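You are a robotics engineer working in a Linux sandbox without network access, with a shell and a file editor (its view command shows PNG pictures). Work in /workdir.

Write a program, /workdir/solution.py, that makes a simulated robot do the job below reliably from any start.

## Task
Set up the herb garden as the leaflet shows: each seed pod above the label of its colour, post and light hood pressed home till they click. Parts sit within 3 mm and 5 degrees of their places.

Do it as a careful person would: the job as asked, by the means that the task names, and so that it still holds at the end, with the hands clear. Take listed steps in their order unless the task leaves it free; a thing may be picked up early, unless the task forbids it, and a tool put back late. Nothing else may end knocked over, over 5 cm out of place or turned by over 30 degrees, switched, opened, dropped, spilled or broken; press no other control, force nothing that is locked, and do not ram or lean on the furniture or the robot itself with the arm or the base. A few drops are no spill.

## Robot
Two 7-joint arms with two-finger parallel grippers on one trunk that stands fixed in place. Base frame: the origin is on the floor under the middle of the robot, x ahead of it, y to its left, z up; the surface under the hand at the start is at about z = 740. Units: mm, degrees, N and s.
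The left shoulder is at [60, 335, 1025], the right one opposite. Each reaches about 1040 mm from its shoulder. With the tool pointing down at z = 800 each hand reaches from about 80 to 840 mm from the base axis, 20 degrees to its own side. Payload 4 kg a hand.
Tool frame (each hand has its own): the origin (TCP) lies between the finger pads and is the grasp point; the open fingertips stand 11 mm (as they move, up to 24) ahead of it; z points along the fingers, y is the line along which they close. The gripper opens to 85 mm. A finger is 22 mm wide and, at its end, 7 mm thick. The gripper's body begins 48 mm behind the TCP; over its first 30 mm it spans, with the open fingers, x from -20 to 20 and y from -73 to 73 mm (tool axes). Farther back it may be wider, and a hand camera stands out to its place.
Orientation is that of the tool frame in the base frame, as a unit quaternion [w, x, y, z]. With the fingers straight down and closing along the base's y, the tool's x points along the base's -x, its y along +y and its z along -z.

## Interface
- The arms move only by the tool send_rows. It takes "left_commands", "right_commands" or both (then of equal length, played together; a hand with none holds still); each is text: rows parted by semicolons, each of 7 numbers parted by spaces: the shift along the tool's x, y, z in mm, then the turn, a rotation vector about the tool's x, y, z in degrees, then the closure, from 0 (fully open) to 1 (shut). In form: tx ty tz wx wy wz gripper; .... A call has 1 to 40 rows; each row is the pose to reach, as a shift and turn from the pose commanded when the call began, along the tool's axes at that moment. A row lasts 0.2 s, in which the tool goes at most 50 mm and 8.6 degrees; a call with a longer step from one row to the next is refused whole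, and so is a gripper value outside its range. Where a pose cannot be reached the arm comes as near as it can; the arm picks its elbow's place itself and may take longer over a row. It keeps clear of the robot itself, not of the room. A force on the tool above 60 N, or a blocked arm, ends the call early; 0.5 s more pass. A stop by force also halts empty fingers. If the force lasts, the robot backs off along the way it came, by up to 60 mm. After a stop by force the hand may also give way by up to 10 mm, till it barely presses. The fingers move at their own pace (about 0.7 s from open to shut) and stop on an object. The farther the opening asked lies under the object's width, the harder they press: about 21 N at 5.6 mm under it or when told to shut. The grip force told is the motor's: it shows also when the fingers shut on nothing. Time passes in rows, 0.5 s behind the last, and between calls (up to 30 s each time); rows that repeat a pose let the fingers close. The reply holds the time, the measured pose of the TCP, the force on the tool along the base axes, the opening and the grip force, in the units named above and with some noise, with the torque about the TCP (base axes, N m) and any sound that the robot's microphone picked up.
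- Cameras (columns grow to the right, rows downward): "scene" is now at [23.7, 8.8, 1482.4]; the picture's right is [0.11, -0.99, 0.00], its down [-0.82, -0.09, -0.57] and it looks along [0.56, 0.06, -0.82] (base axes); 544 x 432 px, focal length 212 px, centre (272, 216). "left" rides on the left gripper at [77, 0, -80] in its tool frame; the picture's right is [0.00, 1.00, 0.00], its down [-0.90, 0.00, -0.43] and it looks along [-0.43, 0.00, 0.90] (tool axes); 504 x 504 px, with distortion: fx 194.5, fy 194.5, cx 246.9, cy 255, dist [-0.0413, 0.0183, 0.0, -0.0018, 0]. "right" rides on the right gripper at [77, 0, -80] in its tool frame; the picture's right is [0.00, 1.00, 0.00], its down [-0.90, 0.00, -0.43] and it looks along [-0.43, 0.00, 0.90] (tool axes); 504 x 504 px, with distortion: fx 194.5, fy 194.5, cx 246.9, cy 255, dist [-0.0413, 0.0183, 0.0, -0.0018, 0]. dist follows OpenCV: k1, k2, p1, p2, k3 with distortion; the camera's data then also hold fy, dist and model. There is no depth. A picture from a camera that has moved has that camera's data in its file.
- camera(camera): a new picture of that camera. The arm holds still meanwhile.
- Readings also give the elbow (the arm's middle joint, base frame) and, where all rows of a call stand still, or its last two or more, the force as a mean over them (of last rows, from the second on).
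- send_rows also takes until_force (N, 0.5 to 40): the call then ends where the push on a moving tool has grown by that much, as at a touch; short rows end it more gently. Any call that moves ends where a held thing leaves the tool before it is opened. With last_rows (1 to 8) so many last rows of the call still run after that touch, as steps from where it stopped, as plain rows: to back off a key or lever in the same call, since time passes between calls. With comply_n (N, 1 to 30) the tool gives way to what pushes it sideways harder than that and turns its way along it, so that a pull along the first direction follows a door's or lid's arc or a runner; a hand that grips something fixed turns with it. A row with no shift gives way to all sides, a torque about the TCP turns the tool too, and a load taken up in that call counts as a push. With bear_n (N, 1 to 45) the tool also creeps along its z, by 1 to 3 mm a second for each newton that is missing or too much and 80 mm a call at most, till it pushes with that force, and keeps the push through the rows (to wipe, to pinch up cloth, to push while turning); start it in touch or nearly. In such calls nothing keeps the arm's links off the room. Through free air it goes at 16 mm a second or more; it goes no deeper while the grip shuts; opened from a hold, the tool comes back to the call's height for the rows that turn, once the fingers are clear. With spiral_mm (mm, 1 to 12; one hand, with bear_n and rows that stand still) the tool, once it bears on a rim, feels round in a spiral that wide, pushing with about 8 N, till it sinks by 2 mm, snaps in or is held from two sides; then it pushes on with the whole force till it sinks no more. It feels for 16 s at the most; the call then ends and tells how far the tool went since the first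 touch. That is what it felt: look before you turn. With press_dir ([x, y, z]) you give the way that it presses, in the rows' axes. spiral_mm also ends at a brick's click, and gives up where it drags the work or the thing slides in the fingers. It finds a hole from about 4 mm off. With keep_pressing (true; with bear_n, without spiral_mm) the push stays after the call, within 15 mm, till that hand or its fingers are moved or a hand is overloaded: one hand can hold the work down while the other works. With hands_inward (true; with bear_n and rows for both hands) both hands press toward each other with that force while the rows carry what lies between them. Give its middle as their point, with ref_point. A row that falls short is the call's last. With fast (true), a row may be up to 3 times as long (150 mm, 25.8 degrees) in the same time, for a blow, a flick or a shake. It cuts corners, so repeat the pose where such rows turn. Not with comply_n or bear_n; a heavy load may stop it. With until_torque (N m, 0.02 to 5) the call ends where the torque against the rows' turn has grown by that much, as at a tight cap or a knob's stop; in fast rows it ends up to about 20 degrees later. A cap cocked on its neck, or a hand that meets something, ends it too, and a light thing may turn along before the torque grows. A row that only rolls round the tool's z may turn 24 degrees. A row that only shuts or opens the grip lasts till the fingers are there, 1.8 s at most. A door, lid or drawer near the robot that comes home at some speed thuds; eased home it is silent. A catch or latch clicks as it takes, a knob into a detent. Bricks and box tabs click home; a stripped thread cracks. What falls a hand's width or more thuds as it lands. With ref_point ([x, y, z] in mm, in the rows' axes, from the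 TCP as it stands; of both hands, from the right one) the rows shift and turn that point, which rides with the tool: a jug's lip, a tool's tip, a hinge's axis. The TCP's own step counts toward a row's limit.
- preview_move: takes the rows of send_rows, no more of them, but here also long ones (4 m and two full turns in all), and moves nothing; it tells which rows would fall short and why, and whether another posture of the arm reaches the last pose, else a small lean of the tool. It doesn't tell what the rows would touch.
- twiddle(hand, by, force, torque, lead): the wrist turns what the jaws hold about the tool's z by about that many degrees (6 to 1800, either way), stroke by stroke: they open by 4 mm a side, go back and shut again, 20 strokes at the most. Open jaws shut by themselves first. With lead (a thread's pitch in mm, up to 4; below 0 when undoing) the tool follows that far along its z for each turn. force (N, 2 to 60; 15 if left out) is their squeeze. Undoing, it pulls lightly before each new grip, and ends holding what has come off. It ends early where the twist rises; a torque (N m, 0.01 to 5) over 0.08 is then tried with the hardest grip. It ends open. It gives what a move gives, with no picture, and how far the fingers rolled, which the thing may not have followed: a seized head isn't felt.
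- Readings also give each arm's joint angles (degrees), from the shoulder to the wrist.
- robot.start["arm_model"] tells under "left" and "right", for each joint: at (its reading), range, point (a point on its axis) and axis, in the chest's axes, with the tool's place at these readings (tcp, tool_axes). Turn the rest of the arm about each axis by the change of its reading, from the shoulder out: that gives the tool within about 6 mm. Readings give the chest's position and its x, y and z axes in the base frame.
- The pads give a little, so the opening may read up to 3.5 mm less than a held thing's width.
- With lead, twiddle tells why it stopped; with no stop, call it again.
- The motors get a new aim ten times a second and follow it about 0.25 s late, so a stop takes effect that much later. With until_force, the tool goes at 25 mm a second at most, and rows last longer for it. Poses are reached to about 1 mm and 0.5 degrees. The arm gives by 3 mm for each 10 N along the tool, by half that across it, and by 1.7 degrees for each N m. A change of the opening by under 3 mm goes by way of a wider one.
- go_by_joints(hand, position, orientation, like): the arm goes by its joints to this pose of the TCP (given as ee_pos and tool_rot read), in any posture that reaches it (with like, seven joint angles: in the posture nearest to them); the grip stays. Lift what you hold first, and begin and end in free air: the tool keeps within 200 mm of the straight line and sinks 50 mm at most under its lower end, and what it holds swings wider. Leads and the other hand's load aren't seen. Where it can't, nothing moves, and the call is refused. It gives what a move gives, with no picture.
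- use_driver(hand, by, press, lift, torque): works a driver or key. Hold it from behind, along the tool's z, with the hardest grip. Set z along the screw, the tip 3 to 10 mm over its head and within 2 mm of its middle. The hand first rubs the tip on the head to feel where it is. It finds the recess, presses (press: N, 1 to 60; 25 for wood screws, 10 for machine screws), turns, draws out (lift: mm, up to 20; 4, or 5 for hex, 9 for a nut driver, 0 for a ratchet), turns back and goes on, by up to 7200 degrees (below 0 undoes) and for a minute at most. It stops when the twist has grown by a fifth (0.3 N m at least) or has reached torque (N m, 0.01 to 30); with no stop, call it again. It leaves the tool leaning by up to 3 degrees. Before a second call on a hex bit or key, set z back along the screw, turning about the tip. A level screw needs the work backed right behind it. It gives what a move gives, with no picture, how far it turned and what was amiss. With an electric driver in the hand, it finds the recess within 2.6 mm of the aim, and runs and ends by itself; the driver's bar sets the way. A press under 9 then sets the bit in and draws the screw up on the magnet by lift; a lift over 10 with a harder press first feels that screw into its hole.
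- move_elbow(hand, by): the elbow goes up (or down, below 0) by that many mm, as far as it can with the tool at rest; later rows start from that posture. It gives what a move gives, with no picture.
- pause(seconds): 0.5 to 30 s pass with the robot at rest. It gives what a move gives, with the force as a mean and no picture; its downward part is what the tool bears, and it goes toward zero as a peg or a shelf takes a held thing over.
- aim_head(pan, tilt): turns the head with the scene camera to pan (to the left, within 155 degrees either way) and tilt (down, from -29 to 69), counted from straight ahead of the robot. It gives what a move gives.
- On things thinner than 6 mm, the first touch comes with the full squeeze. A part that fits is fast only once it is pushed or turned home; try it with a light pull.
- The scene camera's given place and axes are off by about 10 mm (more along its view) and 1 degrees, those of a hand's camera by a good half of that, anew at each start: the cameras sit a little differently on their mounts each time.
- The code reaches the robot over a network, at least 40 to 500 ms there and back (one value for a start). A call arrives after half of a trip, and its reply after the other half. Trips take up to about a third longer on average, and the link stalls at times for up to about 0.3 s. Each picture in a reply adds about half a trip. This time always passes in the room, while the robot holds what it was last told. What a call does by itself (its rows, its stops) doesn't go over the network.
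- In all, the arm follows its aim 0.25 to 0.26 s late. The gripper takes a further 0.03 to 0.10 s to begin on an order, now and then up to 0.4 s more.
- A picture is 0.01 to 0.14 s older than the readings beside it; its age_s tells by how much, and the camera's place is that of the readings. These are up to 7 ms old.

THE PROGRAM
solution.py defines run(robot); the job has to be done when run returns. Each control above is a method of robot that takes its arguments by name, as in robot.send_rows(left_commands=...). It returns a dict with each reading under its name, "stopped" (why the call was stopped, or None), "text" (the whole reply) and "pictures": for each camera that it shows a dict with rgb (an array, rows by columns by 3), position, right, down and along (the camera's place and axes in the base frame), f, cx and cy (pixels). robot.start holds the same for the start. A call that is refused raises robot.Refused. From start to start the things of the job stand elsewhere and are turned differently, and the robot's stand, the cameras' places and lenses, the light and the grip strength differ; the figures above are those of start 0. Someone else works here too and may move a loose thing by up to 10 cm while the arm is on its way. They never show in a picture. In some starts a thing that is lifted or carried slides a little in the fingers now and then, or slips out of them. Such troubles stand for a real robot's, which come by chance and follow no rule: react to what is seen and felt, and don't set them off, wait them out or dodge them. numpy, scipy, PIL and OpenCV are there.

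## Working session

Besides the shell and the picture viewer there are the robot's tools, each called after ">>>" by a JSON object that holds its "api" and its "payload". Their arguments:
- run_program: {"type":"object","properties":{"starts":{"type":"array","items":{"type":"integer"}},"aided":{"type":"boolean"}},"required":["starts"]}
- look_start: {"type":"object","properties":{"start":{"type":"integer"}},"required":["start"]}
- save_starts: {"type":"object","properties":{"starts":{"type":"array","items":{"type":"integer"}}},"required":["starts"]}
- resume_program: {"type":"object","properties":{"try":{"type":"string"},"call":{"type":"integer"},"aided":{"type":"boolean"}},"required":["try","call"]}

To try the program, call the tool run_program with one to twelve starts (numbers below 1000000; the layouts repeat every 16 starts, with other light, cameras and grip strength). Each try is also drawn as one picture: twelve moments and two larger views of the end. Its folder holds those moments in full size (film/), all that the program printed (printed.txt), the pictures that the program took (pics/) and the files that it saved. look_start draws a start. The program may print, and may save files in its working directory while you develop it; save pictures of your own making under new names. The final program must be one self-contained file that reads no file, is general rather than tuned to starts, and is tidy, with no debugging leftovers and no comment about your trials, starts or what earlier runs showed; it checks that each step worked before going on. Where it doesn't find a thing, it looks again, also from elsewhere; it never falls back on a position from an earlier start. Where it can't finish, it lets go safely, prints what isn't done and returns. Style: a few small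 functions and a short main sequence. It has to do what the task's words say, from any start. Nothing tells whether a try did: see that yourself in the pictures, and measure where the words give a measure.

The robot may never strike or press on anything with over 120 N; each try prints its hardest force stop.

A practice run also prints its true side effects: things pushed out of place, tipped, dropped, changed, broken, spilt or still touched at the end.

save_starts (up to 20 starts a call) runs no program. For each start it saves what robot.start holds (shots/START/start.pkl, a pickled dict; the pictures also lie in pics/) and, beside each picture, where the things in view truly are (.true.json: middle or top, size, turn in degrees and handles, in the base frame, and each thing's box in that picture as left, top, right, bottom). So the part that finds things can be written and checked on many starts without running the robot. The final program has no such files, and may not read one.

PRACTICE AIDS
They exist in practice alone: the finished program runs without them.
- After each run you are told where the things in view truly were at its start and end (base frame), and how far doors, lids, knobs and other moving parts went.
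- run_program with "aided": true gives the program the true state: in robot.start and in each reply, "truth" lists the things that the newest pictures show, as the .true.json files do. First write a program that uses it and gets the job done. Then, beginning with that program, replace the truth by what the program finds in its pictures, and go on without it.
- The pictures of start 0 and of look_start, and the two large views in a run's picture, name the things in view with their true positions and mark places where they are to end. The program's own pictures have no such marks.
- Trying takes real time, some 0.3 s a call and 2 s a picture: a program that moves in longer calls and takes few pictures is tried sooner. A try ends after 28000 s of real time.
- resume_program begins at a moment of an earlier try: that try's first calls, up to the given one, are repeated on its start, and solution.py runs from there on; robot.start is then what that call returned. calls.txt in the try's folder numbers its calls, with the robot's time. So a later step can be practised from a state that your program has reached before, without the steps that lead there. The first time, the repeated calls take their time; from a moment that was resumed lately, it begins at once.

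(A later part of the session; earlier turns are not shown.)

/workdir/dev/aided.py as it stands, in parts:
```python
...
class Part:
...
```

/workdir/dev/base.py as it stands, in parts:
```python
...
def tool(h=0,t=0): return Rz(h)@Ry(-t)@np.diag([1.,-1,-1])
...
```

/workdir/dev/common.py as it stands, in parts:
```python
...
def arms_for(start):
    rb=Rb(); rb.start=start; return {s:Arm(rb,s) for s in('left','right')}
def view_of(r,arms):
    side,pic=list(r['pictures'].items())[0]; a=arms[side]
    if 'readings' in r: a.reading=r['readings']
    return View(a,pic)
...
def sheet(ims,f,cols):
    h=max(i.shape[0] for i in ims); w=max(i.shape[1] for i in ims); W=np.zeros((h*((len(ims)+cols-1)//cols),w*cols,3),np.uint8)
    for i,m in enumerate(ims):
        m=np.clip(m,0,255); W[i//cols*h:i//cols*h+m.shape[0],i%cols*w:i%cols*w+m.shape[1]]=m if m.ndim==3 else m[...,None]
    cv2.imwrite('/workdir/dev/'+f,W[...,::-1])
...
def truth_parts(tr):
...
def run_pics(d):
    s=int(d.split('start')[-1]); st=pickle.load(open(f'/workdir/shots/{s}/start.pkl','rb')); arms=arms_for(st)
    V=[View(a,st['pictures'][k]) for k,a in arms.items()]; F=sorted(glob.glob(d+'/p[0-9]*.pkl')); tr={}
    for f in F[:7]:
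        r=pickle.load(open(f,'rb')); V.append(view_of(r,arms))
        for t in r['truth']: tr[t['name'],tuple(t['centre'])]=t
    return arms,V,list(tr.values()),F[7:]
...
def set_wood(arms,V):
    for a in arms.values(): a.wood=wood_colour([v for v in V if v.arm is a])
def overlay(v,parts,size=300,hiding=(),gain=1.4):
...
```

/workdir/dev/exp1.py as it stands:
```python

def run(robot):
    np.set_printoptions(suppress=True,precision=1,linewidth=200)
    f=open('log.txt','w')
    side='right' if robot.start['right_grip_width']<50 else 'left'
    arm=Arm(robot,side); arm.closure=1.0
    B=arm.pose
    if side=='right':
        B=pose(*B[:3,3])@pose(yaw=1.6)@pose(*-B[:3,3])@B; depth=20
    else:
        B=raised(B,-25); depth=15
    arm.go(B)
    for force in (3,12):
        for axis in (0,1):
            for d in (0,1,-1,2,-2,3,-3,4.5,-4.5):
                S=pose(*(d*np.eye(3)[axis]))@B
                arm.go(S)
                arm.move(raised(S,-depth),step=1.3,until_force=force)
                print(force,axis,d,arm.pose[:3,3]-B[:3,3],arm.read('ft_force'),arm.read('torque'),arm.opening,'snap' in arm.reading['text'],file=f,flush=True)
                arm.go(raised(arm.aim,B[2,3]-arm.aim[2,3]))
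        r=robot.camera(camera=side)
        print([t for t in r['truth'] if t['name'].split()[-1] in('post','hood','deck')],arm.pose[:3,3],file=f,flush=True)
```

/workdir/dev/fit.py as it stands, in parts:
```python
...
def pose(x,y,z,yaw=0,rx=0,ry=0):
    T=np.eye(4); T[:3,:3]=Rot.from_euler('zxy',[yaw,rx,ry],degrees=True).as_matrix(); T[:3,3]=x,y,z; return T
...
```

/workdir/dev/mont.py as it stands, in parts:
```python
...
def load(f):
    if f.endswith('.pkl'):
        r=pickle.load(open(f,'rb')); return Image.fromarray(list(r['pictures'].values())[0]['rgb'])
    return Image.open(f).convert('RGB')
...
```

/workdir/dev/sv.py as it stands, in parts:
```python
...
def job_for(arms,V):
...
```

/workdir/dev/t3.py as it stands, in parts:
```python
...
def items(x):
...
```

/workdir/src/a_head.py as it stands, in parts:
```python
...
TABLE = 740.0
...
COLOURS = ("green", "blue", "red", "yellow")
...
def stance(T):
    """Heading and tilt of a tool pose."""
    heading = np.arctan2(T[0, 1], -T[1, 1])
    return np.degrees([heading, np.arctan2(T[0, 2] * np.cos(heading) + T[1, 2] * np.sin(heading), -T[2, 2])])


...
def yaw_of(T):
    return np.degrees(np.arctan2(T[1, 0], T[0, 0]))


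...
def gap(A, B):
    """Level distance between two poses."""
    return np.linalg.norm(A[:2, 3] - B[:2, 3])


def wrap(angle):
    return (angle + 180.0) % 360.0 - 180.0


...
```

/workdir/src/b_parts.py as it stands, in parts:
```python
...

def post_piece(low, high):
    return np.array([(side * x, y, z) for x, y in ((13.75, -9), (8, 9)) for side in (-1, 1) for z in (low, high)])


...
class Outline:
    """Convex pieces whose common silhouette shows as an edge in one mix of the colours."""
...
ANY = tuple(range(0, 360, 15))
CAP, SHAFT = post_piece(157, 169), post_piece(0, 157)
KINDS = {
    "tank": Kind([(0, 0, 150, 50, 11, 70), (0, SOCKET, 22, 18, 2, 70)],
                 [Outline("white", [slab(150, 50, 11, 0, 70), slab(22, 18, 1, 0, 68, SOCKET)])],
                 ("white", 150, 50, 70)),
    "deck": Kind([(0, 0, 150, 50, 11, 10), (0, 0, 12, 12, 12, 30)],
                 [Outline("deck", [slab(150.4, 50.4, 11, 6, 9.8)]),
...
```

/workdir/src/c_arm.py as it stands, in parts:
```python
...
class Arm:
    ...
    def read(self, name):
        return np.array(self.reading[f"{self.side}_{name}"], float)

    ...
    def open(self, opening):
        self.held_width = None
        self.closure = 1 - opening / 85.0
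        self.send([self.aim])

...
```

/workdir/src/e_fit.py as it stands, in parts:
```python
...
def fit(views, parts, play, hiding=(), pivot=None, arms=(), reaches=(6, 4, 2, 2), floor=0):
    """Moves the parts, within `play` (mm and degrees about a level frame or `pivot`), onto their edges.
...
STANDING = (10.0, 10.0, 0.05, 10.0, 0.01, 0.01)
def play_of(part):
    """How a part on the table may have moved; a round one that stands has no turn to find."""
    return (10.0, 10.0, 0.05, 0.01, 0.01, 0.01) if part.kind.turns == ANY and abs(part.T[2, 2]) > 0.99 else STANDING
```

```bash
cd /workdir; cut -c1-420 runs/014_start53/log.txt; echo; cut -c1-420 runs/015_start60/log.txt
```

```text
3 0 0 [ -0.2   1.3 -19.7] [ 1.   0.3 -0.2] [0.1 0.  0. ] 18.2 False
3 0 1 [  1.1   1.1 -19.7] [-0.9  0.6 -1.4] [ 0.1  0.1 -0. ] 18.2 False
3 0 -1 [ -0.6   0.8 -19.9] [ 1.  -0.5 -1.5] [ 0.  -0.2  0. ] 18.2 False
3 0 2 [  1.6   0.9 -20.1] [-1.6 -0.3 -0.9] [0.  0.2 0. ] 18.2 False
3 0 -2 [ -1.7   0.4 -19.7] [ 0.4 -0.2 -0.2] [ 0.  -0.1 -0. ] 18.2 False
3 0 3 [ 3.1  1.4 -7.8] [-0.3  0.   0.3] [-0. -0.  0.] 18.2 False
3 0 -3 [ -2.2   0.5 -19.7] [ 0.6 -0.5  0.1] [ 0.1 -0.1 -0. ] 18.2 False
3 0 4.5 [ 4.4  1.2 -7.6] [ 0.8  0.5 -0.2] [0. 0. 0.] 18.2 False
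3 0 -4.5 [ -4.3   1.3 -19.7] [ 0.7 -0.5 -1.1] [ 0.  -0.1  0. ] 18.2 False
3 1 0 [-0.9  0.7 -8.9] [ 0.3  0.5 -0.6] [-0.   0.1  0. ] 18.2 False
3 1 1 [ 0.   2.  -7.7] [-0.1  0.3  0.3] [-0. -0. -0.] 18.2 False
3 1 -1 [-1.1 -0.1 -9.7] [-1.1 -0.5 -0.4] [-0.   0.1 -0. ] 18.2 False
3 1 2 [ 0.   2.7 -7.6] [-1.  -0.5  0.4] [ 0. -0.  0.] 18.2 False
3 1 -2 [ 0.7 -1.4 -7.5] [-0.2  0.5  0.3] [ 0.  -0.1  0. ] 18.2 False
3 1 3 [-0.2  4.  -7.6] [-0.1  0.   1.5] [-0.  0.  0.] 18.2 False
3 1 -3 [ 0.2 -1.8 -7.6] [-0.1  0.4  0.6] [ 0.1 -0.   0. ] 18.2 False
3 1 4.5 [-0.2  5.1 -7.6] [0.1 0.  0.7] [-0.  0.  0.] 18.2 False
3 1 -4.5 [ 0.2 -3.8 -7.5] [ 0.6 -0.4  0.5] [-0.  0. -0.] 18.2 False
[{'name': 'planting deck', 'centre': [552.0, -7.0, 819.0], 'size': [300.0, 100.0, 30.0], 'yaw': -89.0, 'tilt': 0, 'foot_top_z': [804.0, 834.0]}, {'name': 'lamp post', 'centre': [622.0, -9.0, 902.0], 'size': [28.0, 18.0, 170.0], 'yaw': -89.0, 'tilt': 0, 'foot_top_z': [817.0, 987.0]}, {'name': 'grow light hood', 'centre': [682.0, 479.0, 752.0], 'size': [260.0, 112.0, 24.0], 'yaw': 29.0, 'tilt': 0, 'foot_top_z': [740.0,
12 0 0 [-0.5  0.6 -8.5] [ 0.4 -0.2 -0.1] [-0.   0.1  0.1] 18.2 False
12 0 1 [ 0.6  0.8 -7.9] [-0.3  0.   0.7] [-0.  0.  0.] 18.2 False
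12 0 -1 [-0.6  0.7 -8.6] [-0.3  0.2 -1.5] [ 0.  0. -0.] 18.2 False
12 0 2 [ 2.2  0.3 -7.6] [0.3 0.1 0.1] [-0.  0.  0.] 18.2 False
12 0 -2 [ -1.7   0.3 -21. ] [-1.9  0.4 -0.6] [-0.   0.2 -0. ] 18.2 False
12 0 3 [ 3.5 -0.2 -7.6] [ 0.6 -0.2  0.4] [-0.   0.1  0. ] 18.2 False
12 0 -3 [ -2.3  -0.2 -20.6] [-0.8  0.3 -1.7] [0.2 0.  0. ] 18.2 False
12 0 4.5 [ 4.6 -0.6 -7.4] [0.2 0.  1.6] [-0.1  0.1  0. ] 18.2 False
12 0 -4.5 [ -3.3  -0.2 -21. ] [ 1.   0.9 -0.8] [ 0.  -0.2 -0. ] 18.2 False
12 1 0 [  0.1  -0.8 -20.9] [-1.5  0.7 -0.6] [0.  0.2 0. ] 18.2 False
12 1 1 [  0.2   0.5 -20.5] [-1.1  1.  -0.2] [-0.   0.1  0. ] 18.2 False
12 1 -1 [  0.7  -1.3 -20.4] [-1.5  0.2 -0.9] [0.1 0.1 0. ] 18.2 False
12 1 2 [  0.3   1.5 -20.3] [-0.2 -1.3  0. ] [-0.2  0.1  0. ] 18.2 False
12 1 -2 [  0.4  -2.4 -20.9] [-0.8  1.4  0.2] [ 0.3  0.1 -0. ] 18.2 False
12 1 3 [ 0.7  1.9 -8.1] [ 0.2 -0.4 -0.3] [-0.1  0.  -0. ] 18.2 False
12 1 -3 [  0.6  -3.5 -19.8] [-0.4  0.9 -0.8] [ 0.1  0.  -0. ] 18.2 False
12 1 4.5 [ 0.5  4.  -7.6] [ 0.1 -0.7  0.3] [-0.1 -0.  -0. ] 18.2 False
12 1 -4.5 [  1.1  -5.1 -20.2] [-0.5  1.6 -0.7] [0.1 0.1 0. ] 18.2 False
[{'name': 'planting deck', 'centre': [554.0, -12.0, 819.0], 'size': [300.0, 100.0, 30.0], 'yaw': -90.0, 'tilt': 0, 'foot_top_z': [804.0, 834.0]}, {'name': 'lamp post', 'centre': [623.0, -12.0, 903.0], 'size': [28.0, 18.0, 170.0], 'yaw': -89.0, 'tilt': 0, 'foot_top_z': [818.0, 988.0]}, {'name': 'grow light hood', 'centre': [682.0, 479.0, 752.0], 'size': [260.0, 112.0, 24.0], 'yaw': 29.0, 'tilt': 0, 'foot_top_z': [740.

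3 0 0 [  0.4   1.5 -20.1] [-0.7 -0.2  0. ] [ 0. -0.  0.] 0.0 False
3 0 1 [  1.   -0.1 -19.4] [ 0.2 -0.1 -0.1] [ 0. -0.  0.] 0.0 False
3 0 -1 [ -1.6   0.4 -20.2] [-0.4  0.8 -0.1] [-0.  0.  0.] 0.0 False
3 0 2 [  1.5  -0.3 -20.7] [0.9 0.  0.9] [-0.  -0.  -0.1] 0.0 False
3 0 -2 [ -1.7   1.1 -19.4] [-0.6  0.1 -0.2] [-0.  0.  0.] 0.0 False
3 0 3 [  2.7  -0.3 -19.5] [ 0.7  0.4 -0.1] [ 0.  -0.1  0. ] 0.0 False
3 0 -3 [ -3.1   1.1 -20.8] [ 0.1 -0.5 -0.9] [-0. -0. -0.] 0.0 False
3 0 4.5 [  4.7   0.9 -20.4] [-0.1 -0.1  0.2] [-0.  0. -0.] 0.0 False
3 0 -4.5 [ -4.6   0.  -19.1] [-0.3 -0.7 -0.3] [ 0. -0. -0.] 0.0 False
3 1 0 [  0.3   0.3 -19.1] [-0.2 -0.4  0.1] [ 0.  0. -0.] 0.0 False
3 1 1 [  0.1   1.4 -20.4] [-1.  -0.3 -0.5] [ 0.  0. -0.] 0.0 False
3 1 -1 [ -0.1   0.  -20.4] [-0.2 -0.4 -0.5] [0.  0.1 0. ] 0.0 False
3 1 2 [  1.1   2.5 -20.6] [ 0.2  0.4 -0.5] [-0.  0.  0.] 0.0 False
3 1 -2 [ -1.   -1.8 -20. ] [ 0.1 -0.6  0.6] [ 0. -0.  0.] 0.0 False
3 1 3 [  0.2   3.2 -20.5] [ 0.2 -0.4 -0.3] [ 0. -0.  0.] 0.0 False
3 1 -3 [ -0.2  -1.5 -21.2] [-0.4 -0.1 -1. ] [0. 0. 0.] 0.0 False
3 1 4.5 [  0.6   4.7 -20.1] [-0.1  0.   1. ] [ 0.  0. -0.] 0.0 False
3 1 -4.5 [  0.2  -4.7 -20.1] [ 0.  -0.7  0.5] [ 0. -0.  0.] 0.0 False
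[{'name': 'planting deck', 'centre': [612.0, 34.0, 819.0], 'size': [300.0, 100.0, 30.0], 'yaw': -87.0, 'tilt': 0, 'foot_top_z': [804.0, 834.0]}, {'name': 'lamp post', 'centre': [679.0, 38.0, 855.0], 'size': [28.0, 18.0, 170.0], 'yaw': -87.0, 'tilt': 0, 'foot_top_z': [770.0, 940.0]}, {'name': 'grow light hood', 'centre': [642.0, 35.0, 984.0], 'size': [260.0, 112.0, 24.0], 'yaw': -87.0, 'tilt': 0, 'foot_top_z': [972.0,
12 0 0 [ -0.3   0.7 -20.1] [-0.9  1.   0.3] [-0.  0.  0.] 0.0 False
12 0 1 [  1.6   0.8 -21. ] [-0.7  0.  -0.3] [-0. -0.  0.] 0.0 False
12 0 -1 [ -1.4   1.3 -20.3] [0.4 0.  0.1] [-0. -0. -0.] 0.0 False
12 0 2 [  1.4   0.5 -20.9] [-0.3 -0.4  0.4] [ 0.  0. -0.] 0.0 False
12 0 -2 [ -1.7   0.3 -20.4] [ 0.1 -0.4  0. ] [ 0. -0.  0.] 0.0 False
12 0 3 [  3.    0.5 -20.5] [ 0.1  0.6 -0.5] [-0. -0.  0.] 0.0 False
12 0 -3 [ -3.6   0.3 -21.1] [-0.1 -0.5  0.7] [0. 0. 0.] 0.0 False
12 0 4.5 [  4.6   1.1 -20.9] [ 0.3  0.1 -0.7] [ 0. -0. -0.] 0.0 False
12 0 -4.5 [ -4.1  -0.1 -19.6] [-1.1  0.1 -0.2] [-0.  0.  0.] 0.0 False
12 1 0 [ -0.3   1.5 -21. ] [0.4 0.5 0.6] [ 0. -0. -0.] 0.0 False
12 1 1 [ -0.3   1.5 -21.3] [-0.4  0.2  0. ] [0. 0. 0.] 0.0 False
12 1 -1 [  0.2  -0.7 -20.3] [0.9 0.1 0.7] [-0.  0. -0.] 0.0 False
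12 1 2 [ -0.2   2.7 -21.4] [ 0.4  0.5 -0.5] [-0.  0.  0.] 0.0 False
12 1 -2 [ -0.2  -0.9 -21.4] [ 0.6 -0.2  0.3] [ 0. -0.  0.] 0.0 False
12 1 3 [  0.4   3.4 -20.6] [0.3 0.8 0.2] [-0. -0.  0.] 0.0 False
12 1 -3 [ -0.7  -2.3 -20.1] [-0.5  0.6 -0.5] [-0. -0. -0.] 0.0 False
12 1 4.5 [ -0.6   5.1 -19.9] [ 0.3 -0.7  0.5] [ 0.  0. -0.] 0.0 False
12 1 -4.5 [ -0.3  -3.9 -20.6] [ 0.3 -0.6 -0.6] [0. 0. 0.] 0.0 False
[{'name': 'planting deck', 'centre': [612.0, 34.0, 819.0], 'size': [300.0, 100.0, 30.0], 'yaw': -87.0, 'tilt': 0, 'foot_top_z': [804.0, 834.0]}, {'name': 'lamp post', 'centre': [679.0, 38.0, 855.0], 'size': [28.0, 18.0, 170.0], 'yaw': -87.0, 'tilt': 0, 'foot_top_z': [770.0, 940.0]}, {'name': 'grow light hood', 'centre': [642.0, 35.0, 984.0], 'size': [260.0, 112.0, 24.0], 'yaw': -87.0, 'tilt': 0, 'foot_top_z': [972.0,
```

```bash
cd /workdir; sed -i "s/side='right' if robot.start\['right_grip_width'\]<50 else 'left'/side='left'/; s/(0,1,-1,2,-2,3,-3,4.5,-4.5)/(0,1.2,-1.2,2.4,-2.4,3.6,-3.6)/" dev/exp1.py; cat src/[a-y]_*.py dev/exp1.py > solution.py
```

```text
(no output)
```

>>> {"api": "resume_program", "payload": {"try": "013_start60", "call": 306, "aided": true}}

```text
start 60: the program ran to its end; ended at 758 s after 87 calls; force stops 0; side effects: garden hood is still touched; picture: runs/016_start60/film.png
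truly, at the start (base frame, mm): herb garden tank middle [628.0, 36.0, 775.0], turned -87.0 degrees; planting deck middle [773.0, 50.0, 755.0], turned -90.0 degrees; net pot middle [437.0, 200.0, 759.0], turned -167.0 degrees; green seed pod middle [569.0, 350.0, 763.0], turned -176.0 degrees; sprouting dome middle [563.0, -187.0, 758.0], turned 24.0 degrees; net pot middle [503.0, 288.0, 759.0], turned 33.0 degrees; blue seed pod middle [742.0, 236.0, 763.0], turned 13.0 degrees; sprouting dome middle [409.0, -217.0, 758.0], turned 62.0 degrees; net pot middle [622.0, 246.0, 759.0], turned 81.0 degrees; red seed pod middle [496.0, 181.0, 763.0], turned -145.0 degrees; sprouting dome middle [467.0, 117.0, 758.0], turned 106.0 degrees; net pot middle [684.0, 250.0, 759.0], turned 94.0 degrees; yellow seed pod middle [792.0, 439.0, 763.0], turned 179.0 degrees; sprouting dome middle [483.0, 9.0, 758.0], turned -25.0 degrees; lamp post middle [777.0, -192.0, 831.0], turned -91.0 degrees; grow light hood middle [517.0, 518.0, 752.0], turned 6.0 degrees
truly, at the end (base frame, mm): herb garden tank middle [629.0, 36.0, 775.0], turned -87.0 degrees; planting deck middle [611.0, 34.0, 819.0], turned -87.0 degrees; sprouting dome middle [614.0, -12.0, 836.0], turned 44.0 degrees; net pot middle [617.0, -77.0, 806.0], turned 32.0 degrees; sprouting dome middle [617.0, -76.0, 836.0], turned 80.0 degrees; red seed pod middle [615.0, -13.0, 814.0], turned -139.0 degrees; sprouting dome middle [608.0, 82.0, 836.0], turned 94.0 degrees; yellow seed pod middle [617.0, -77.0, 814.0], turned 134.0 degrees; sprouting dome middle [606.0, 146.0, 836.0], turned -37.0 degrees; lamp post middle [679.0, 39.0, 855.0], turned -87.0 degrees; grow light hood middle [642.0, 32.0, 959.0],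 turned -87.0 degrees; herb garden leaflet middle [943.0, 46.0, 873.0], turned -92.0 degrees; post block middle [777.0, -192.0, 758.0], turned -91.0 degrees; pan support middle [618.0, -435.0, 765.0], turned 80.0 degrees; large burner crown middle [583.0, -565.0, 750.0], turned -55.0 degrees
```

```bash
cd /workdir; cut -c1-100 runs/016_start60/log.txt
```

```text
3 0 0 [ 1.1  0.2 -9.1] [-0.8  0.  -0.7] [ 0.  -0.1 -0. ] 44.0 False
3 0 1.2 [ 1.4  0.  -9.3] [-1.4 -0.8  0. ] [-0. -0.  0.] 44.0 False
3 0 -1.2 [ -1.2   0.8 -14.9] [ 2.7  0.8 -0.8] [ 0.  -0.1 -0. ] 44.0 False
3 0 2.4 [ 3.6  1.7 -7.5] [-0.3 -1.1 -0.2] [ 0.  -0.1  0. ] 44.0 False
3 0 -2.4 [ -1.    1.  -15.2] [-0.2 -0.4 -1.3] [ 0.  -0.1 -0. ] 44.0 False
3 0 3.6 [ 4.7  1.3 -7.5] [-0.2 -0.2 -0.2] [ 0. -0.  0.] 44.0 False
3 0 -3.6 [-2.6  1.6 -9.5] [ 2.3 -0.4 -0.1] [ 0.  -0.2 -0. ] 44.0 False
3 1 0 [ 0.2  0.9 -9.5] [-1.6  0.3 -0.7] [ 0. -0.  0.] 44.0 False
3 1 1.2 [-0.1  2.5 -9.8] [-0.5  0.4  0.7] [ 0.  -0.1 -0. ] 44.0 False
3 1 -1.2 [ -0.4   0.1 -10. ] [-0.1 -0.3  0.1] [ 0.  -0.1 -0. ] 44.0 False
3 1 2.4 [-0.1  3.1 -9.5] [-1.  -0.3  0.2] [-0.  -0.1  0. ] 44.0 False
3 1 -2.4 [ 0.8 -1.8 -8.9] [ 0.4  0.4 -0.1] [ 0.  -0.1  0. ] 44.0 False
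3 1 3.6 [ 0.1  3.4 -9.1] [ 0.4 -0.6 -0.2] [-0.  -0.1  0. ] 44.0 False
3 1 -3.6 [ 0.9 -2.  -8.8] [ 0.1  0.9 -0.3] [-0.  -0.1 -0. ] 44.0 False
[{'name': 'planting deck', 'centre': [611.0, 34.0, 819.0], 'size': [300.0, 100.0, 30.0], 'yaw': -87.
12 0 0 [ -0.7   0.7 -15.7] [-0.9  0.6 -0.9] [ 0. -0. -0.] 44.0 False
12 0 1.2 [  0.6   0.4 -10.3] [-3.1  1.4  5.3] [ 0. -0.  0.] 44.0 False
12 0 -1.2 [ -0.8   0.8 -15. ] [ 0.2  0.8 -1.8] [ 0.  -0.1  0. ] 44.0 False
12 0 2.4 [ 1.8  1.  -8.9] [-3.3  1.3  6.8] [0.  0.1 0. ] 44.0 False
12 0 -2.4 [ -1.8   0.1 -17.8] [ 1.5  0.9 -2.6] [ 0.1 -0.1 -0. ] 44.0 False
12 0 3.6 [ 2.7 -0.6 -7.3] [-0.8  1.6  9.4] [0.1 0.1 0. ] 44.0 False
12 0 -3.6 [ -3.   -0.7 -10. ] [2.5 1.1 5.1] [ 0.1 -0.1 -0.1] 44.0 False
12 1 0 [  0.2   0.4 -16.4] [-1.9 -0.3 -1.6] [-0. -0.  0.] 44.0 False
12 1 1.2 [  0.5   0.9 -10.3] [-2.3  1.6  5.4] [-0.   0.1 -0. ] 44.0 False
12 1 -1.2 [  1.3  -0.8 -10.1] [-3.9  2.9  6.1] [ 0.1  0.  -0. ] 44.0 False
12 1 2.4 [ -0.1   1.5 -10.2] [ 0.2 -1.7  3.8] [-0.2 -0.1  0. ] 44.0 False
12 1 -2.4 [ -0.2   0.1 -10. ] [1.2 1.9 5.7] [ 0.1 -0.1 -0.1] 44.0 False
12 1 3.6 [ 0.6  3.6 -9.4] [-1.4  0.2  4.8] [-0.  0.  0.] 44.0 False
12 1 -3.6 [-0.3 -3.5 -7.5] [-0.4  1.2  0.7] [ 0.  -0.1  0. ] 44.0 False
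[{'name': 'planting deck', 'centre': [611.0, 34.0, 819.0], 'size': [300.0, 100.0, 30.0], 'yaw': -87.
```

```bash
cd /workdir; grep -n -B3 -A6 "press_home" runs/013_start50/spy.txt | cut -c1-260 | sed 's/stopped in row//; s/the force on the tool changed by as mu//' | head -40; grep -A3 -B6 "pressed" runs/013_start50/log.txt | cut -c1-120; grep -h "snap" runs/01[123]*/spy.txt | cut -c1-140 | head -40
```

```text
639-965 send insert 2007.1 right [421.0, 30.4, 977.8] w 18.0 F [0.8, -0.1, -0.1] [30, 35, -16, 73, 0, 77, -64]  13 (right hand):  
640-966 send insert 2008.3 right [420.8, 31.0, 988.6] w 18.0 F [0.7, 0.0, -0.8] [31, 34, -16, 71, 0, 79, -64]  
641-968 send insert 2017.5 right [422.8, 32.6, 943.2] w 18.0 F [0.8, -0.3, -3.0] [31, 37, -16, 76, 0, 73, -64]  39 (right hand):  ['heard: snap']
642:969 send press_home 2020.2 right [422.9, 32.8, 943.1] w 18.0 F [-1.3, -3.1, 25.3] [31, 37, -16, 76, 0, 72, -63]  
643:970 send press_home 2021.4 right [423.1, 33.3, 943.3] w 18.0 F [-1.7, -5.4, 26.1] [31, 37, -16, 76, 0, 72, -64]  
644:971 send press_home 2024.0 right [423.2, 33.4, 928.7] w 18.0 F [-3.4, -5.8, 31.1] [31, 38, -16, 77, 0, 70, -63]  
645:972 send press_home 2025.3 right [423.1, 33.4, 928.7] w 18.0 F [-0.6, -4.5, 22.9] [31, 38, -16, 77, 0, 70, -63]  
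646-973 send let_go 2026.5 right [423.2, 33.6, 928.7] w 18.0 F [-1.5, -4.4, 22.7] [31, 38, -15, 77, 0, 71, -64]  
647-974 send open 2028.6 right [423.1, 33.4, 928.7] w 30.2 F [0.7, 0.2, 0.0] [31, 38, -15, 77, 0, 71, -64]  
648-975 send let_go 2030.2 right [422.5, 33.3, 967.7] w 30.2 F [0.2, -0.5, -0.2] [31, 36, -15, 73, 0, 77, -64]  
649-977 send rise 2032.2 right [421.9, 32.5, 1010.9] w 30.2 F [1.2, -0.3, 0.9] [32, 34, -15, 68, 0, 83, -64]  
650-978 go_b swing 2037.2 right [330.4, -400.1, 1030.4] w 30.2 F [-0.1, 0.5, 0.1] [-11, -2, 4, 112, 0, 70, 14]  
651-979 go_b swing 2040.8 left [415.5, 473.7, 1009.4] w 85.4 F [-0.2, 0.5, 0.1] [-14, 15, 1, 97, 9, 72, 65]  
--
702-1056 send insert 2205.4 left [420.7, 31.8, 965.3] w 44.0 F [-0.1, 0.2, 0.4] [33, 30, -19, 84, 19, 73, 54]  13 (left hand): c 
703-1057 send insert 2206.7 left [421.0, 31.3, 975.0] w 44.0 F [1.2, -0.4, -1.1] [33, 30, -19, 83, 18, 75, 54]  
704-1059 send insert 2212.5 left [417.7, 30.9, 951.9] w 44.0 F [0.0, -0.3, 0.5] [34, 30, -19, 86, 19, 71, 52]  22 (left hand): c 
705:1060 send press_home 2215.0 left [417.7, 30.6, 950.7] w 44.0 F [-4.2, 7.2, 28.4] [34, 31, -19, 86, 19, 71, 52]  ['heard: snap']
706-1061 send let_go 2216.2 left [417.8, 30.5, 950.7] w 44.0 F [-3.2, 6.9, 27.8] [34, 31, -19, 86, 19, 71, 52]  
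707-1062 send open 2218.3 left [417.7, 30.7, 950.7] w 56.3 F [-0.8, 0.3, 0.2] [34, 30, -19, 86, 19, 71, 52]  
708-1063 send let_go 2219.9 left [416.9, 30.1, 990.7] w 56.3 F [-0.8, -0.3, 0.3] [34, 28, -20, 82, 18, 77, 54]  
709-1065 go_b swing 2223.6 left [329.8, 399.5, 1030.6] w 56.3 F [0.6, -0.6, -0.1] [-10, -2, 5, 112, 0, 71, 14]  
    955 find_garden_again deck [0.94] d [-0.3 -0.  -0. ] 0.0 err [-1.4 -0.3 -0.  -0.4  0. ]
    958 find_garden_again deck [0.94] d [ 0.1 -0.2 -0. ] 0.0 err [-1.4 -0.5 -0.  -0.4  0. ]
    961 find_garden_again deck [0.95] d [-0.1  0.1 -0. ] 0.0 err [-1.5 -0.4 -0.  -0.3  0. ]
    964 find_garden_again deck [0.93] d [ 0.1  0.  -0. ] -0.1 err [-1.3 -0.3 -0.  -0.4  0. ]
    967 find_garden_again deck [0.94] d [-0.  -0.1 -0. ] 0.0 err [-1.4 -0.4 -0.  -0.4  0. ]
  in 3.1 call 968
  pressed -11.4 False
    976 find_garden_again deck [0.92] d [ 0.2  1.3 -0. ] 0.2 err [-1.1 -1.1 -0.  -0.2  0. ]
    976 shows_seated post [0.46] d [-1.1  0.  -1.1] 0.3 err [-0.6 -1.4 -1.1  0.2  0.8]
STEP ('hood', 0, 0) call 976
--
    1046 find_garden_again deck [0.96] d [-0.5  0.2 -0. ] 0.0 err [-0.  -1.1 -0.  -0.1  0. ]
    1049 find_garden_again deck [0.96] d [ 0.8 -0.3 -0. ] 0.0 err [ 0.8 -1.4 -0.  -0.1  0. ]
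    1052 find_garden_again deck [0.97] d [-0.1  0.1 -0. ] 0.0 err [ 0.7 -1.3 -0.  -0.   0. ]
    1055 find_garden_again deck [0.96] d [ 0.6 -0.3 -0. ] 0.0 err [ 1.4 -1.6 -0.  -0.   0. ]
    1058 find_garden_again deck [0.95] d [-0.4  0.4 -0. ] -0.1 err [ 0.9 -1.2 -0.  -0.1  0. ]
  in 1.1 call 1059
  pressed -0.1 True
    1064 find_garden_again deck [0.95] d [-0.6  0.1 -0. ] 0.0 err [ 0.4 -0.1 -0.  -0.1  0. ]
    1064 shows_seated hood [0.9] d [-0.5 -0.5 -0.2] -0.0 err [ 0.6 -0.3 -0.5 -0.1  0.6]
END 1065 2223.6 cpu 133
415 send_rows 640.4 right [462.4, 96.3, 940.1] w 18.0 36.9 F [-3.7, -2.9, 18.1] [46, 42, -1, 64, 1, 74, -45]  ['heard: snap']
437 send_rows 678.1 left [462.4, 95.9, 951.2] w 44.2 36.8 F [-7.9, 2.7, 27.0] [28, 26, -2, 91, 1, 63, 57]  ['heard: snap']
415 send_rows 690.2 right [397.8, 196.9, 943.5] w 18.2 36.2 F [-0.7, -1.3, 19.4] [57, 48, 0, 51, 0, 80, -51]  ['heard: snap']
445 send_rows 743.2 left [399.3, 191.4, 950.4] w 44.0 35.5 F [-6.1, 3.4, 31.5] [36, 23, 1, 100, 16, 71, -138]  ['heard: snap']
383 send_rows 670.3 right [608.5, -49.6, 939.0] w 26.5 22.4 F [-4.8, -0.7, 18.4] [30, 33, 1, 85, 6, 42, -15]  ['heard: snap']
409 send_rows 716.7 left [614.1, -49.9, 949.8] w 44.0 22.6 F [-2.9, 1.9, 15.7] [37, 49, -1, 50, 8, 73, -39]  ['heard: snap']
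357 send_rows 567.5 right [504.8, -31.1, 939.9] w 17.8 43.9 F [-4.4, -4.4, 22.6] [35, 36, 1, 77, -1, 68, -41]  ['heard: snap']
383 send_rows 611.5 left [505.5, -31.3, 950.8] w 44.0 44.3 F [-3.5, 4.8, 19.8] [38, 40, -2, 66, 1, 74, 58]  ['heard: snap']
270 send_rows 427.9 right [616.1, 20.7, 939.7] w 17.8 22.7 F [-3.6, -2.5, 18.4] [22, 48, -2, 56, -19, 71, 79]  E [ 0.8  0.4 13.8] ['heard: s
289 send_rows 461.7 left [614.8, 25.4, 950.8] w 43.9 22.7 F [-5.0, 2.2, 17.9] [30, 46, 0, 55, 4, 75, -38]  E [ 0.7  0.3 14.2] ['heard: snap'
268 send_rows 483.3 right [423.9, 32.9, 939.1] w 18.1 22.9 F [-4.1, -2.5, 23.1] [39, 36, -1, 76, -8, 72, -56]  E [ 0.5  0.5 13.7] ['heard: s
287 send_rows 518.0 left [420.7, 30.6, 950.6] w 44.1 23.1 F [-3.2, 3.6, 22.4] [44, 29, -1, 86, 10, 69, 59]  E [ 0.4  0.2 14. ] ['heard: snap
271 send_rows 511.1 right [475.3, 47.6, 940.2] w 18.0 30.1 F [-3.1, -2.7, 21.3] [35, 37, -4, 75, -8, 66, 78]  E [ 0.8  0.3 14.1] ['heard: sn
290 send_rows 548.0 left [469.9, 48.1, 949.7] w 44.1 30.1 F [-4.5, 5.3, 23.0] [46, 25, 0, 96, 24, 53, -82]  E [ 0.4  0.7 14. ] ['heard: snap
254 send_rows 485.2 right [624.3, -8.1, 939.4] w 17.7 28.6 F [-4.5, -3.3, 17.7] [19, 46, -4, 60, -18, 68, 76]  E [ 0.8 -0.3 14. ] ['heard: s
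277 send_rows 540.7 left [622.7, -2.6, 950.7] w 43.7 28.8 F [-3.4, 1.1, 18.1] [32, 49, 0, 48, 3, 79, -34]  E [ 0.3  0.4 14. ] ['heard: snap'
266 send_rows 464.0 right [619.5, -27.1, 939.9] w 17.9 23.5 F [-4.6, -2.0, 17.9] [23, 46, -1, 57, -9, 72, 67]  E [ 0.1  0.9 13.9] ['heard: s
285 send_rows 499.6 left [617.6, -24.9, 950.6] w 44.1 23.8 F [-4.4, 2.9, 15.3] [34, 47, -3, 54, 8, 71, 143]  E [-0.   0.3 13.8] ['heard: sna
269 send_rows 458.4 right [666.1, 34.5, 939.5] w 26.4 44.3 F [-4.1, -3.9, 15.3] [34, 46, 1, 61, 5, 54, -16]  E [ 0.3 -0.2 14. ] ['heard: sna
288 send_rows 493.4 left [671.6, 34.3, 949.6] w 44.1 43.4 F [-3.1, 1.5, 15.3] [27, 50, -2, 48, 7, 74, 149]  E [-0.2 -0.9 14.3] ['heard: snap
287 send press_home 573.3 right [615.9, 23.1, 940.0] w 18.0 F [-3.3, -2.8, 20.0] [25, 51, -8, 48, -3, 77, 67]  ['heard: snap']
316 send press_home 629.5 left [612.5, 23.5, 950.6] w 44.2 F [-4.3, 3.0, 18.7] [21, 45, -24, 61, 26, 71, -52]  ['heard: snap']
968 send insert 2017.5 right [422.8, 32.6, 943.2] w 18.0 F [0.8, -0.3, -3.0] [31, 37, -16, 76, 0, 73, -64] stopped in row 39 (right hand): t
1060 send press_home 2215.0 left [417.7, 30.6, 950.7] w 44.0 F [-4.2, 7.2, 28.4] [34, 31, -19, 86, 19, 71, 52]  ['heard: snap']
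409 send press_home 725.5 right [623.6, -6.7, 939.5] w 18.1 F [-5.0, -2.4, 20.4] [24, 49, -5, 52, -5, 75, 64]  ['heard: snap']
290 send press_home 571.8 right [673.2, 38.8, 939.6] w 26.2 F [-4.1, -1.1, 16.5] [34, 47, 2, 59, 3, 55, -13]  ['heard: snap']
```

```bash
cd /workdir/dev; cat >> common.py <<'E'
def load_run(d,upto=9):
    """arms (calibrated as in the run), function k->(view,reply)"""
    import re
    F=sorted(glob.glob(d+'/c[0-9]*.pkl'),key=lambda f:int(f.split('/c')[-1][:-4])); R=[pickle.load(open(f,'rb')) for f in F[:8]]
    arms=arms_for(R[0]['readings']); V=[view_of(r,arms) for r in R]; set_wood(arms,V)
    l=[l for l in open(d+'/log.txt') if l.startswith('survey')][0]; fx=eval(l[l.rindex('[['):])
    arms['right'].camera_fix,arms['left'].camera_fix=np.array(fx[0]),np.array(fx[1])
    def get(k):
        r=pickle.load(open(f'{d}/c{k:03d}.pkl','rb')); return view_of(r,arms),r
    return arms,get
E
cat > t22.py <<'E'
from common import *
np.set_printoptions(suppress=True,linewidth=220,precision=1)
ims=[]
for s,ks in ((50,(310,312,314,317)),(53,(247,249,251,256)),(60,(275,277,279,284))):
    arms,get=load_run(f'/workdir/runs/013_start{s}')
    for k in ks:
        v,r=get(k); p=[p for p in truth_parts(r['truth']) if p.name=='post'][0]
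        ims.append(overlay(v,[p],300))
sheet(ims,'a.png',4)
E
python3 t22.py
```

```text
(no output)
```

View /workdir/dev/a.png

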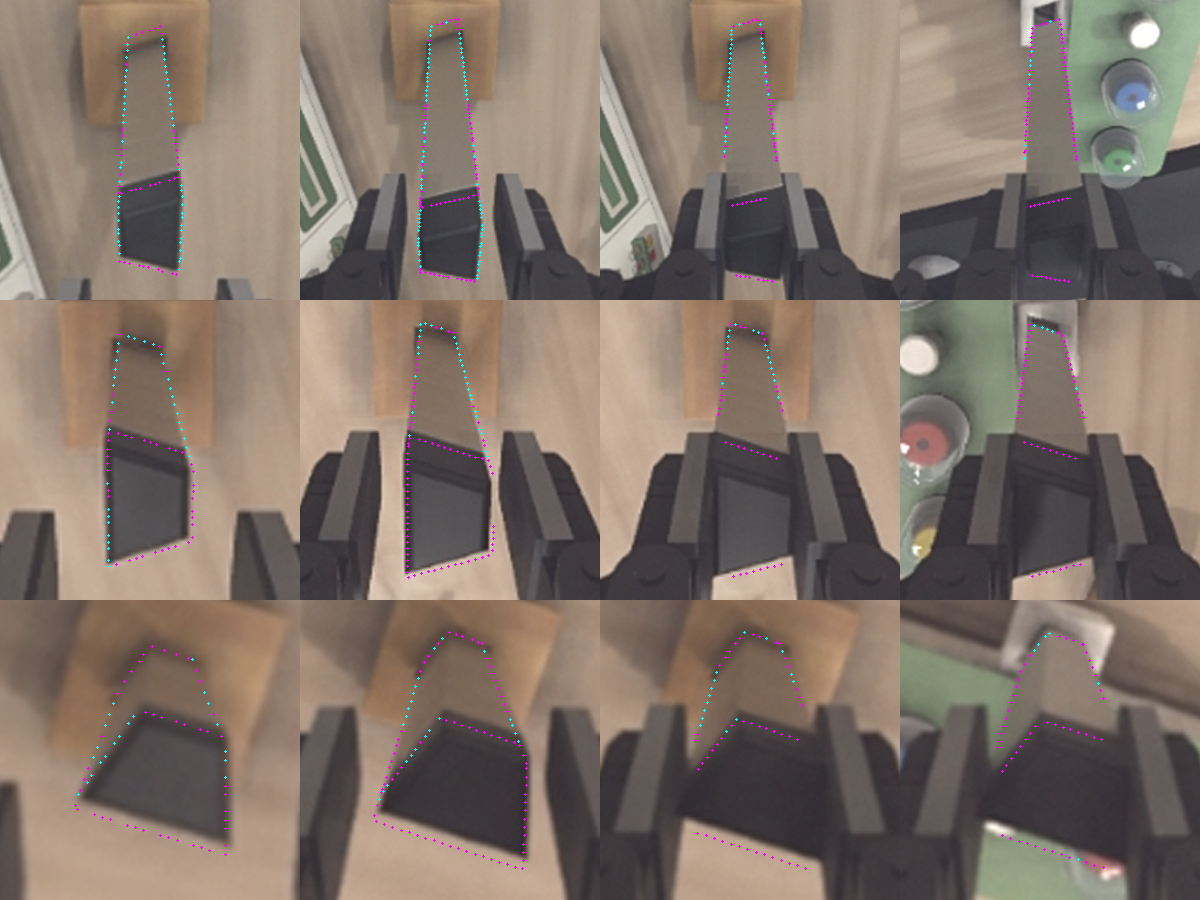

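```bash
cd /workdir/dev; ls ../runs/012_start41 | grep -E "post|hood"; cat > t23.py <<'E'
from sv import *
D=[]
for d in sorted(glob.glob('/workdir/runs/01[12]_*')):
    arms,V,tr,F=run_pics(d); j=job_for(arms,V)
    pickle.dump({k:(a.camera_fix,a.wood) for k,a in arms.items()},open(d+'/cal.pkl','wb')); print(d,flush=True)
E
time python3 t23.py >/dev/null
```

```text
real	4m37.503s
user	5m11.671s
sys	0m4.232s
```

```bash
cd /workdir/dev; ls ../runs/012_start41 | tr '\n' ' ' | cut -c1-1500; ls ../runs/011_start17 | tail -30 | tr '\n' ' '
```

```text
cal.pkl calls.txt film.png log.txt p000_None_survey.pkl p001_None_survey.pkl p002_None_survey.pkl p003_None_survey.pkl p004_None_survey.pkl p005_None_survey.pkl p006_None_survey.pkl p007_deck_look.pkl p008_deck_around.pkl p009_deck_hover.pkl p010_deck_above.pkl p011_deck_after.pkl p012_pot_look.pkl p013_pot_around.pkl p014_pot_hover.pkl p015_pot_above.pkl p016_pot_after.pkl p017_pot_look.pkl p018_pot_around.pkl p019_pot_hover.pkl p020_pot_above.pkl p021_pot_after.pkl p022_pot_look.pkl p023_pot_around.pkl p024_pot_hover.pkl p025_pot_above.pkl p026_pot_after.pkl p027_pot_look.pkl p028_pot_around.pkl p029_pot_hover.pkl p030_pot_above.pkl p031_pot_after.pkl p032_green_look.pkl p033_green_around.pkl p034_green_hover.pkl p035_green_above.pkl p036_green_after.pkl p037_blue_look.pkl p038_blue_around.pkl p039_None_survey.pkl p040_None_survey.pkl p041_None_survey.pkl p042_None_survey.pkl p043_None_survey.pkl p044_None_survey.pkl p045_None_survey.pkl printed.txt solution.py spy.txt 
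p080_None_survey.pkl p081_None_survey.pkl p082_None_survey.pkl p083_dome_look.pkl p084_dome_around.pkl p085_dome_hover.pkl p086_dome_above.pkl p087_dome_seated.pkl p088_dome_after.pkl p089_dome_look.pkl p090_dome_around.pkl p091_dome_hover.pkl p092_dome_above.pkl p093_dome_seated.pkl p094_dome_after.pkl p095_post_look.pkl p096_post_around.pkl p097_post_hover.pkl p098_post_above.pkl p099_post_seated.pkl p100_post_after.pkl p101_hood_look.pkl p102_hood_around.pkl p103_hood_hover.pkl p104_hood_above.pkl p105_hood_seated.pkl p106_hood_after.pkl printed.txt solution.py spy.txt 
```

```bash
cd /workdir/dev; cat >> common.py <<'E'
def aided_pics(pat):
    for d in sorted(glob.glob('/workdir/runs/01[12]_*')):
        s=int(d.split('start')[-1]); arms=arms_for(pickle.load(open(f'/workdir/shots/{s}/start.pkl','rb')))
        for k,(f,w) in pickle.load(open(d+'/cal.pkl','rb')).items(): arms[k].camera_fix,arms[k].wood=f,w
        for f in sorted(glob.glob(f'{d}/p*_{pat}.pkl')):
            r=pickle.load(open(f,'rb')); yield s,view_of(r,arms),r
E
cat > t24.py <<'E'
from common import *
np.set_printoptions(suppress=True,linewidth=220,precision=2)
D={t:[(s,v,[p for p in truth_parts(r['truth']) if p.name=='post'][0].T) for s,v,r in aided_pics('post_'+t)] for t in('look','around')}
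for s,ks in ((50,(310,312)),(53,(247,249)),(60,(275,277))):
    arms,get=load_run(f'/workdir/runs/013_start{s}')
    for t,k in zip(D,ks):
        v,r=get(k); D[t].append((s,v,[p for p in truth_parts(r['truth']) if p.name=='post'][0].T))
def ring(z,inset): return [(side*(x-inset*k),y-np.sign(y)*inset,z) for x,y,k in((13.75,-9,1.37),(8,9,.73)) for side in(-1,1)]
for low,bev,h,floor in [(157,0,1,0),(154,0,1,0),(154,1,3,0),(154,1.5,3,0),(154,2,3,0),(153,1.5,3,0),(155,1.5,3,0),(154,1.5,3,30),(154,1.5,5,30),(154,1,2,30)]:
    cap=np.array(ring(low,0)+ring(170-h,0)+ring(170 if bev else 169,bev)); sh=post_piece(0,low)
    KINDS['post'].outlines=[Outline('dark',[cap]),Outline('white',[sh],[cap])]
    out=[]
    for t in D:
        E=[]
        for s,v,T in D[t]:
            p=Part('post',T.copy()); u=fit([v],[p],STANDING,reaches=(7,4,2,2),floor=746+floor)[0]
            e=(p.T-T)[:3,3]@pose(yaw=stance(v.tool)[0])[:3,:3]; E.append([*e[:2],wrap(yaw_of(p.T)-yaw_of(T)),u])
        E=np.array(E); out+=[t,E.mean(0),E.std(0)]
    print(low,bev,h,floor,*out)
E
python3 t24.py
```

```text
157 0 1 0 look [ 1.19 -0.1   0.2   0.85] [0.6  0.65 0.45 0.04] around [ 1.58 -0.04  0.22  0.76] [0.79 0.64 0.42 0.1 ]
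154 0 1 0 look [ 0.64 -0.08  0.1   0.85] [0.58 0.62 0.42 0.05] around [0.76 0.01 0.21 0.8 ] [0.67 0.62 0.55 0.07]
154 1 3 0 look [ 0.39 -0.12  0.15  0.85] [0.57 0.62 0.27 0.04] around [ 0.59 -0.05  0.16  0.8 ] [0.62 0.59 0.36 0.07]
154 1.5 3 0 look [ 0.26 -0.13  0.18  0.85] [0.57 0.62 0.32 0.04] around [ 0.45 -0.06  0.25  0.79] [0.6  0.6  0.33 0.06]
154 2 3 0 look [ 0.2  -0.12  0.14  0.84] [0.61 0.62 0.38 0.05] around [ 0.35 -0.06  0.22  0.79] [0.59 0.6  0.35 0.06]
153 1.5 3 0 look [ 0.09 -0.12  0.13  0.86] [0.62 0.63 0.49 0.05] around [ 0.06 -0.06  0.14  0.77] [0.67 0.6  0.38 0.07]
155 1.5 3 0 look [ 0.44 -0.13  0.24  0.83] [0.56 0.63 0.36 0.04] around [ 0.76 -0.05  0.31  0.78] [0.69 0.6  0.35 0.05]
154 1.5 3 30 look [ 0.27 -0.13  0.21  0.87] [0.58 0.62 0.31 0.04] around [ 0.44 -0.06  0.27  0.82] [0.6  0.6  0.35 0.06]
154 1.5 5 30 look [ 0.11 -0.15  0.31  0.87] [0.57 0.64 0.37 0.04] around [ 0.4  -0.1   0.51  0.8 ] [0.61 0.61 0.48 0.06]
154 1 2 30 look [ 0.49 -0.1   0.14  0.87] [0.58 0.62 0.37 0.05] around [ 0.63 -0.03  0.14  0.82] [0.62 0.61 0.28 0.06]
```

```bash
cd /workdir; python3 - <<'E'
import re
p='src/b_parts.py'; s=open(p).read()
s=s.replace('''def post_piece(low, high):
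    return np.array([(side * x, y, z) for x, y in ((13.75, -9), (8, 9)) for side in (-1, 1) for z in (low, high)])
''','''def wedge(*profile):
    """A piece of the post from (inset, height) pairs."""
    return np.array([(side * x, y, z) for inset, z in profile for side in (-1, 1)
                     for x, y in ((13.75 - 1.4 * inset, inset - 9), (8 - 0.7 * inset, 9 - inset))])
''').replace("CAP, SHAFT = post_piece(157, 169), post_piece(0, 157)","CAP, SHAFT = wedge((0, 153.5), (0, 167), (2, 170)), wedge((0, 0), (0, 153.5))")
open(p,'w').write(s)
E
cd dev; cat > t25.py <<'E'
from common import *
np.set_printoptions(suppress=True,linewidth=220,precision=2)
for name in sys.argv[1:]:
  for t in ('look','around','hover','above','after'):
    E=[];G=[]
    for s,v,r in aided_pics(name+'_'+t):
        P=truth_parts(r['truth']); Q=[p for p in P if p.name==name or (name=='[gbry]*' and p.name in COLOURS)]
        if not Q: continue
        q=min(Q,key=lambda p:np.linalg.norm(p.middle-v.tool[:3,3]))
        if q.raw['tilt']>3 or gap(q.T,v.tool)>90: continue
        H=pose(yaw=stance(v.tool)[0])[:3,:3]; p=Part(q.name,q.T.copy())
        if t in('look','around'): u=fit([v],[p],play_of(p),reaches=(7,4,2,2))[0]
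        elif t=='after': u=fit([v],[p],(2,2,2,1,2,2),floor=TABLE + (86 if p.name in COLOURS else 68))[0]
        else: u=fit([v],[p],(1.0, 0.5, 1.5, 0.01, 1, 0.01),pivot=v.tool,reaches=(5,3,2))[0]
        E.append([*(p.middle-q.middle)@H,wrap(yaw_of(p.T)-yaw_of(q.T)),u])
    E=np.array(E); print(name,t,len(E),E.mean(0),E.std(0),E[:,4].min().round(2),flush=True)
E
python3 t25.py hood post deck & python3 t25.py pot '[gbry]*' dome; wait
```

```text
hood look 10 [-0.16  0.1  -0.02  0.05  0.84] [0.83 1.   0.02 0.25 0.08] 0.74
hood around 10 [-0.43 -0.08 -0.01  0.12  0.71] [0.98 0.94 0.01 0.27 0.1 ] 0.54
pot look 49 [ 0.51  0.12 -0.    0.    0.9 ] [0.85 0.77 0.   0.   0.05] 0.68
hood hover 10 [ 0.58 -0.1   0.6   0.    0.69] [0.88 0.5  1.02 0.   0.11] 0.55
hood above 10 [ 1.02 -0.09  0.75  0.    0.71] [1.09 0.49 1.33 0.   0.11] 0.56
hood after 10 [ 0.2   0.15 -0.19  0.01  0.8 ] [0.69 0.93 0.4  0.14 0.12] 0.65
pot around 47 [0.36 0.15 0.   0.   0.82] [0.9  0.78 0.   0.   0.08] 0.64
post look 10 [ 0.02 -0.14  0.    0.13  0.82] [0.68 0.63 0.   0.39 0.05] 0.74
post around 10 [ 0.1  -0.09  0.    0.17  0.78] [0.62 0.61 0.   0.36 0.08] 0.62
post hover 10 [ 0.72 -0.13  0.76  0.    0.36] [1.23 0.42 1.14 0.   0.13] 0.16
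post above 10 [ 0.43 -0.17  0.53  0.    0.34] [0.93 0.4  0.68 0.   0.1 ] 0.21
pot hover 47 [-0.24  0.17 -0.24 -0.    0.79] [0.67 0.59 0.51 0.   0.09] 0.56
post after 10 [ 0.08 -0.17  0.08 -0.    0.64] [0.38 0.56 0.44 0.14 0.05] 0.56
pot above 47 [-0.03  0.02 -0.23  0.    0.79] [0.71 0.52 0.42 0.   0.12] 0.52
deck look 12 [ 0.34 -0.23 -0.   -0.05  0.92] [0.61 0.61 0.02 0.21 0.02] 0.88
deck around 12 [ 0.38 -0.22  0.01 -0.07  0.81] [0.7  0.56 0.04 0.19 0.04] 0.69
pot after 43 [0.86 0.04 1.17 0.   0.91] [0.85 0.71 0.43 0.02 0.03] 0.79
deck hover 12 [-0.19 -0.27 -0.17 -0.    0.85] [1.02 0.57 0.69 0.   0.04] 0.78
deck above 12 [ 0.03 -0.18 -0.34 -0.    0.85] [1.11 0.74 0.52 0.   0.05] 0.73
[gbry]* look 44 [-0.05  0.02  0.   -0.    0.89] [0.89 0.71 0.   0.   0.04] 0.78
deck after 12 [ 0.03 -0.34 -0.22 -0.1   0.95] [0.81 0.76 0.44 0.21 0.01] 0.93
[gbry]* around 44 [ 0.13  0.09  0.   -0.    0.88] [0.88 0.7  0.   0.   0.06] 0.74
[gbry]* hover 42 [ 0.37  0.04  0.29 -0.    0.62] [0.75 0.49 0.68 0.   0.13] 0.3
[gbry]* above 42 [ 0.44  0.08  0.54 -0.    0.52] [0.74 0.42 0.68 0.   0.1 ] 0.27
[gbry]* after 42 [-0.36  0.05  0.69  0.    0.74] [0.78 0.61 0.5  0.01 0.14] 0.0
dome look 41 [ 0.25 -0.07  0.   -0.    0.88] [0.85 0.82 0.   0.   0.04] 0.8
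dome around 41 [ 0.19 -0.09  0.01  0.    0.89] [0.74 0.83 0.01 0.   0.06] 0.66
dome hover 40 [ 0.42 -0.25  0.31  0.    0.81] [0.7  0.56 0.69 0.   0.1 ] 0.49
dome above 40 [ 0.61 -0.19  0.54  0.    0.86] [0.61 0.53 0.72 0.   0.05] 0.69
dome after 40 [ 1.03 -0.32  2.22  0.01  0.85] [0.74 0.73 0.7  0.02 0.06] 0.62
```

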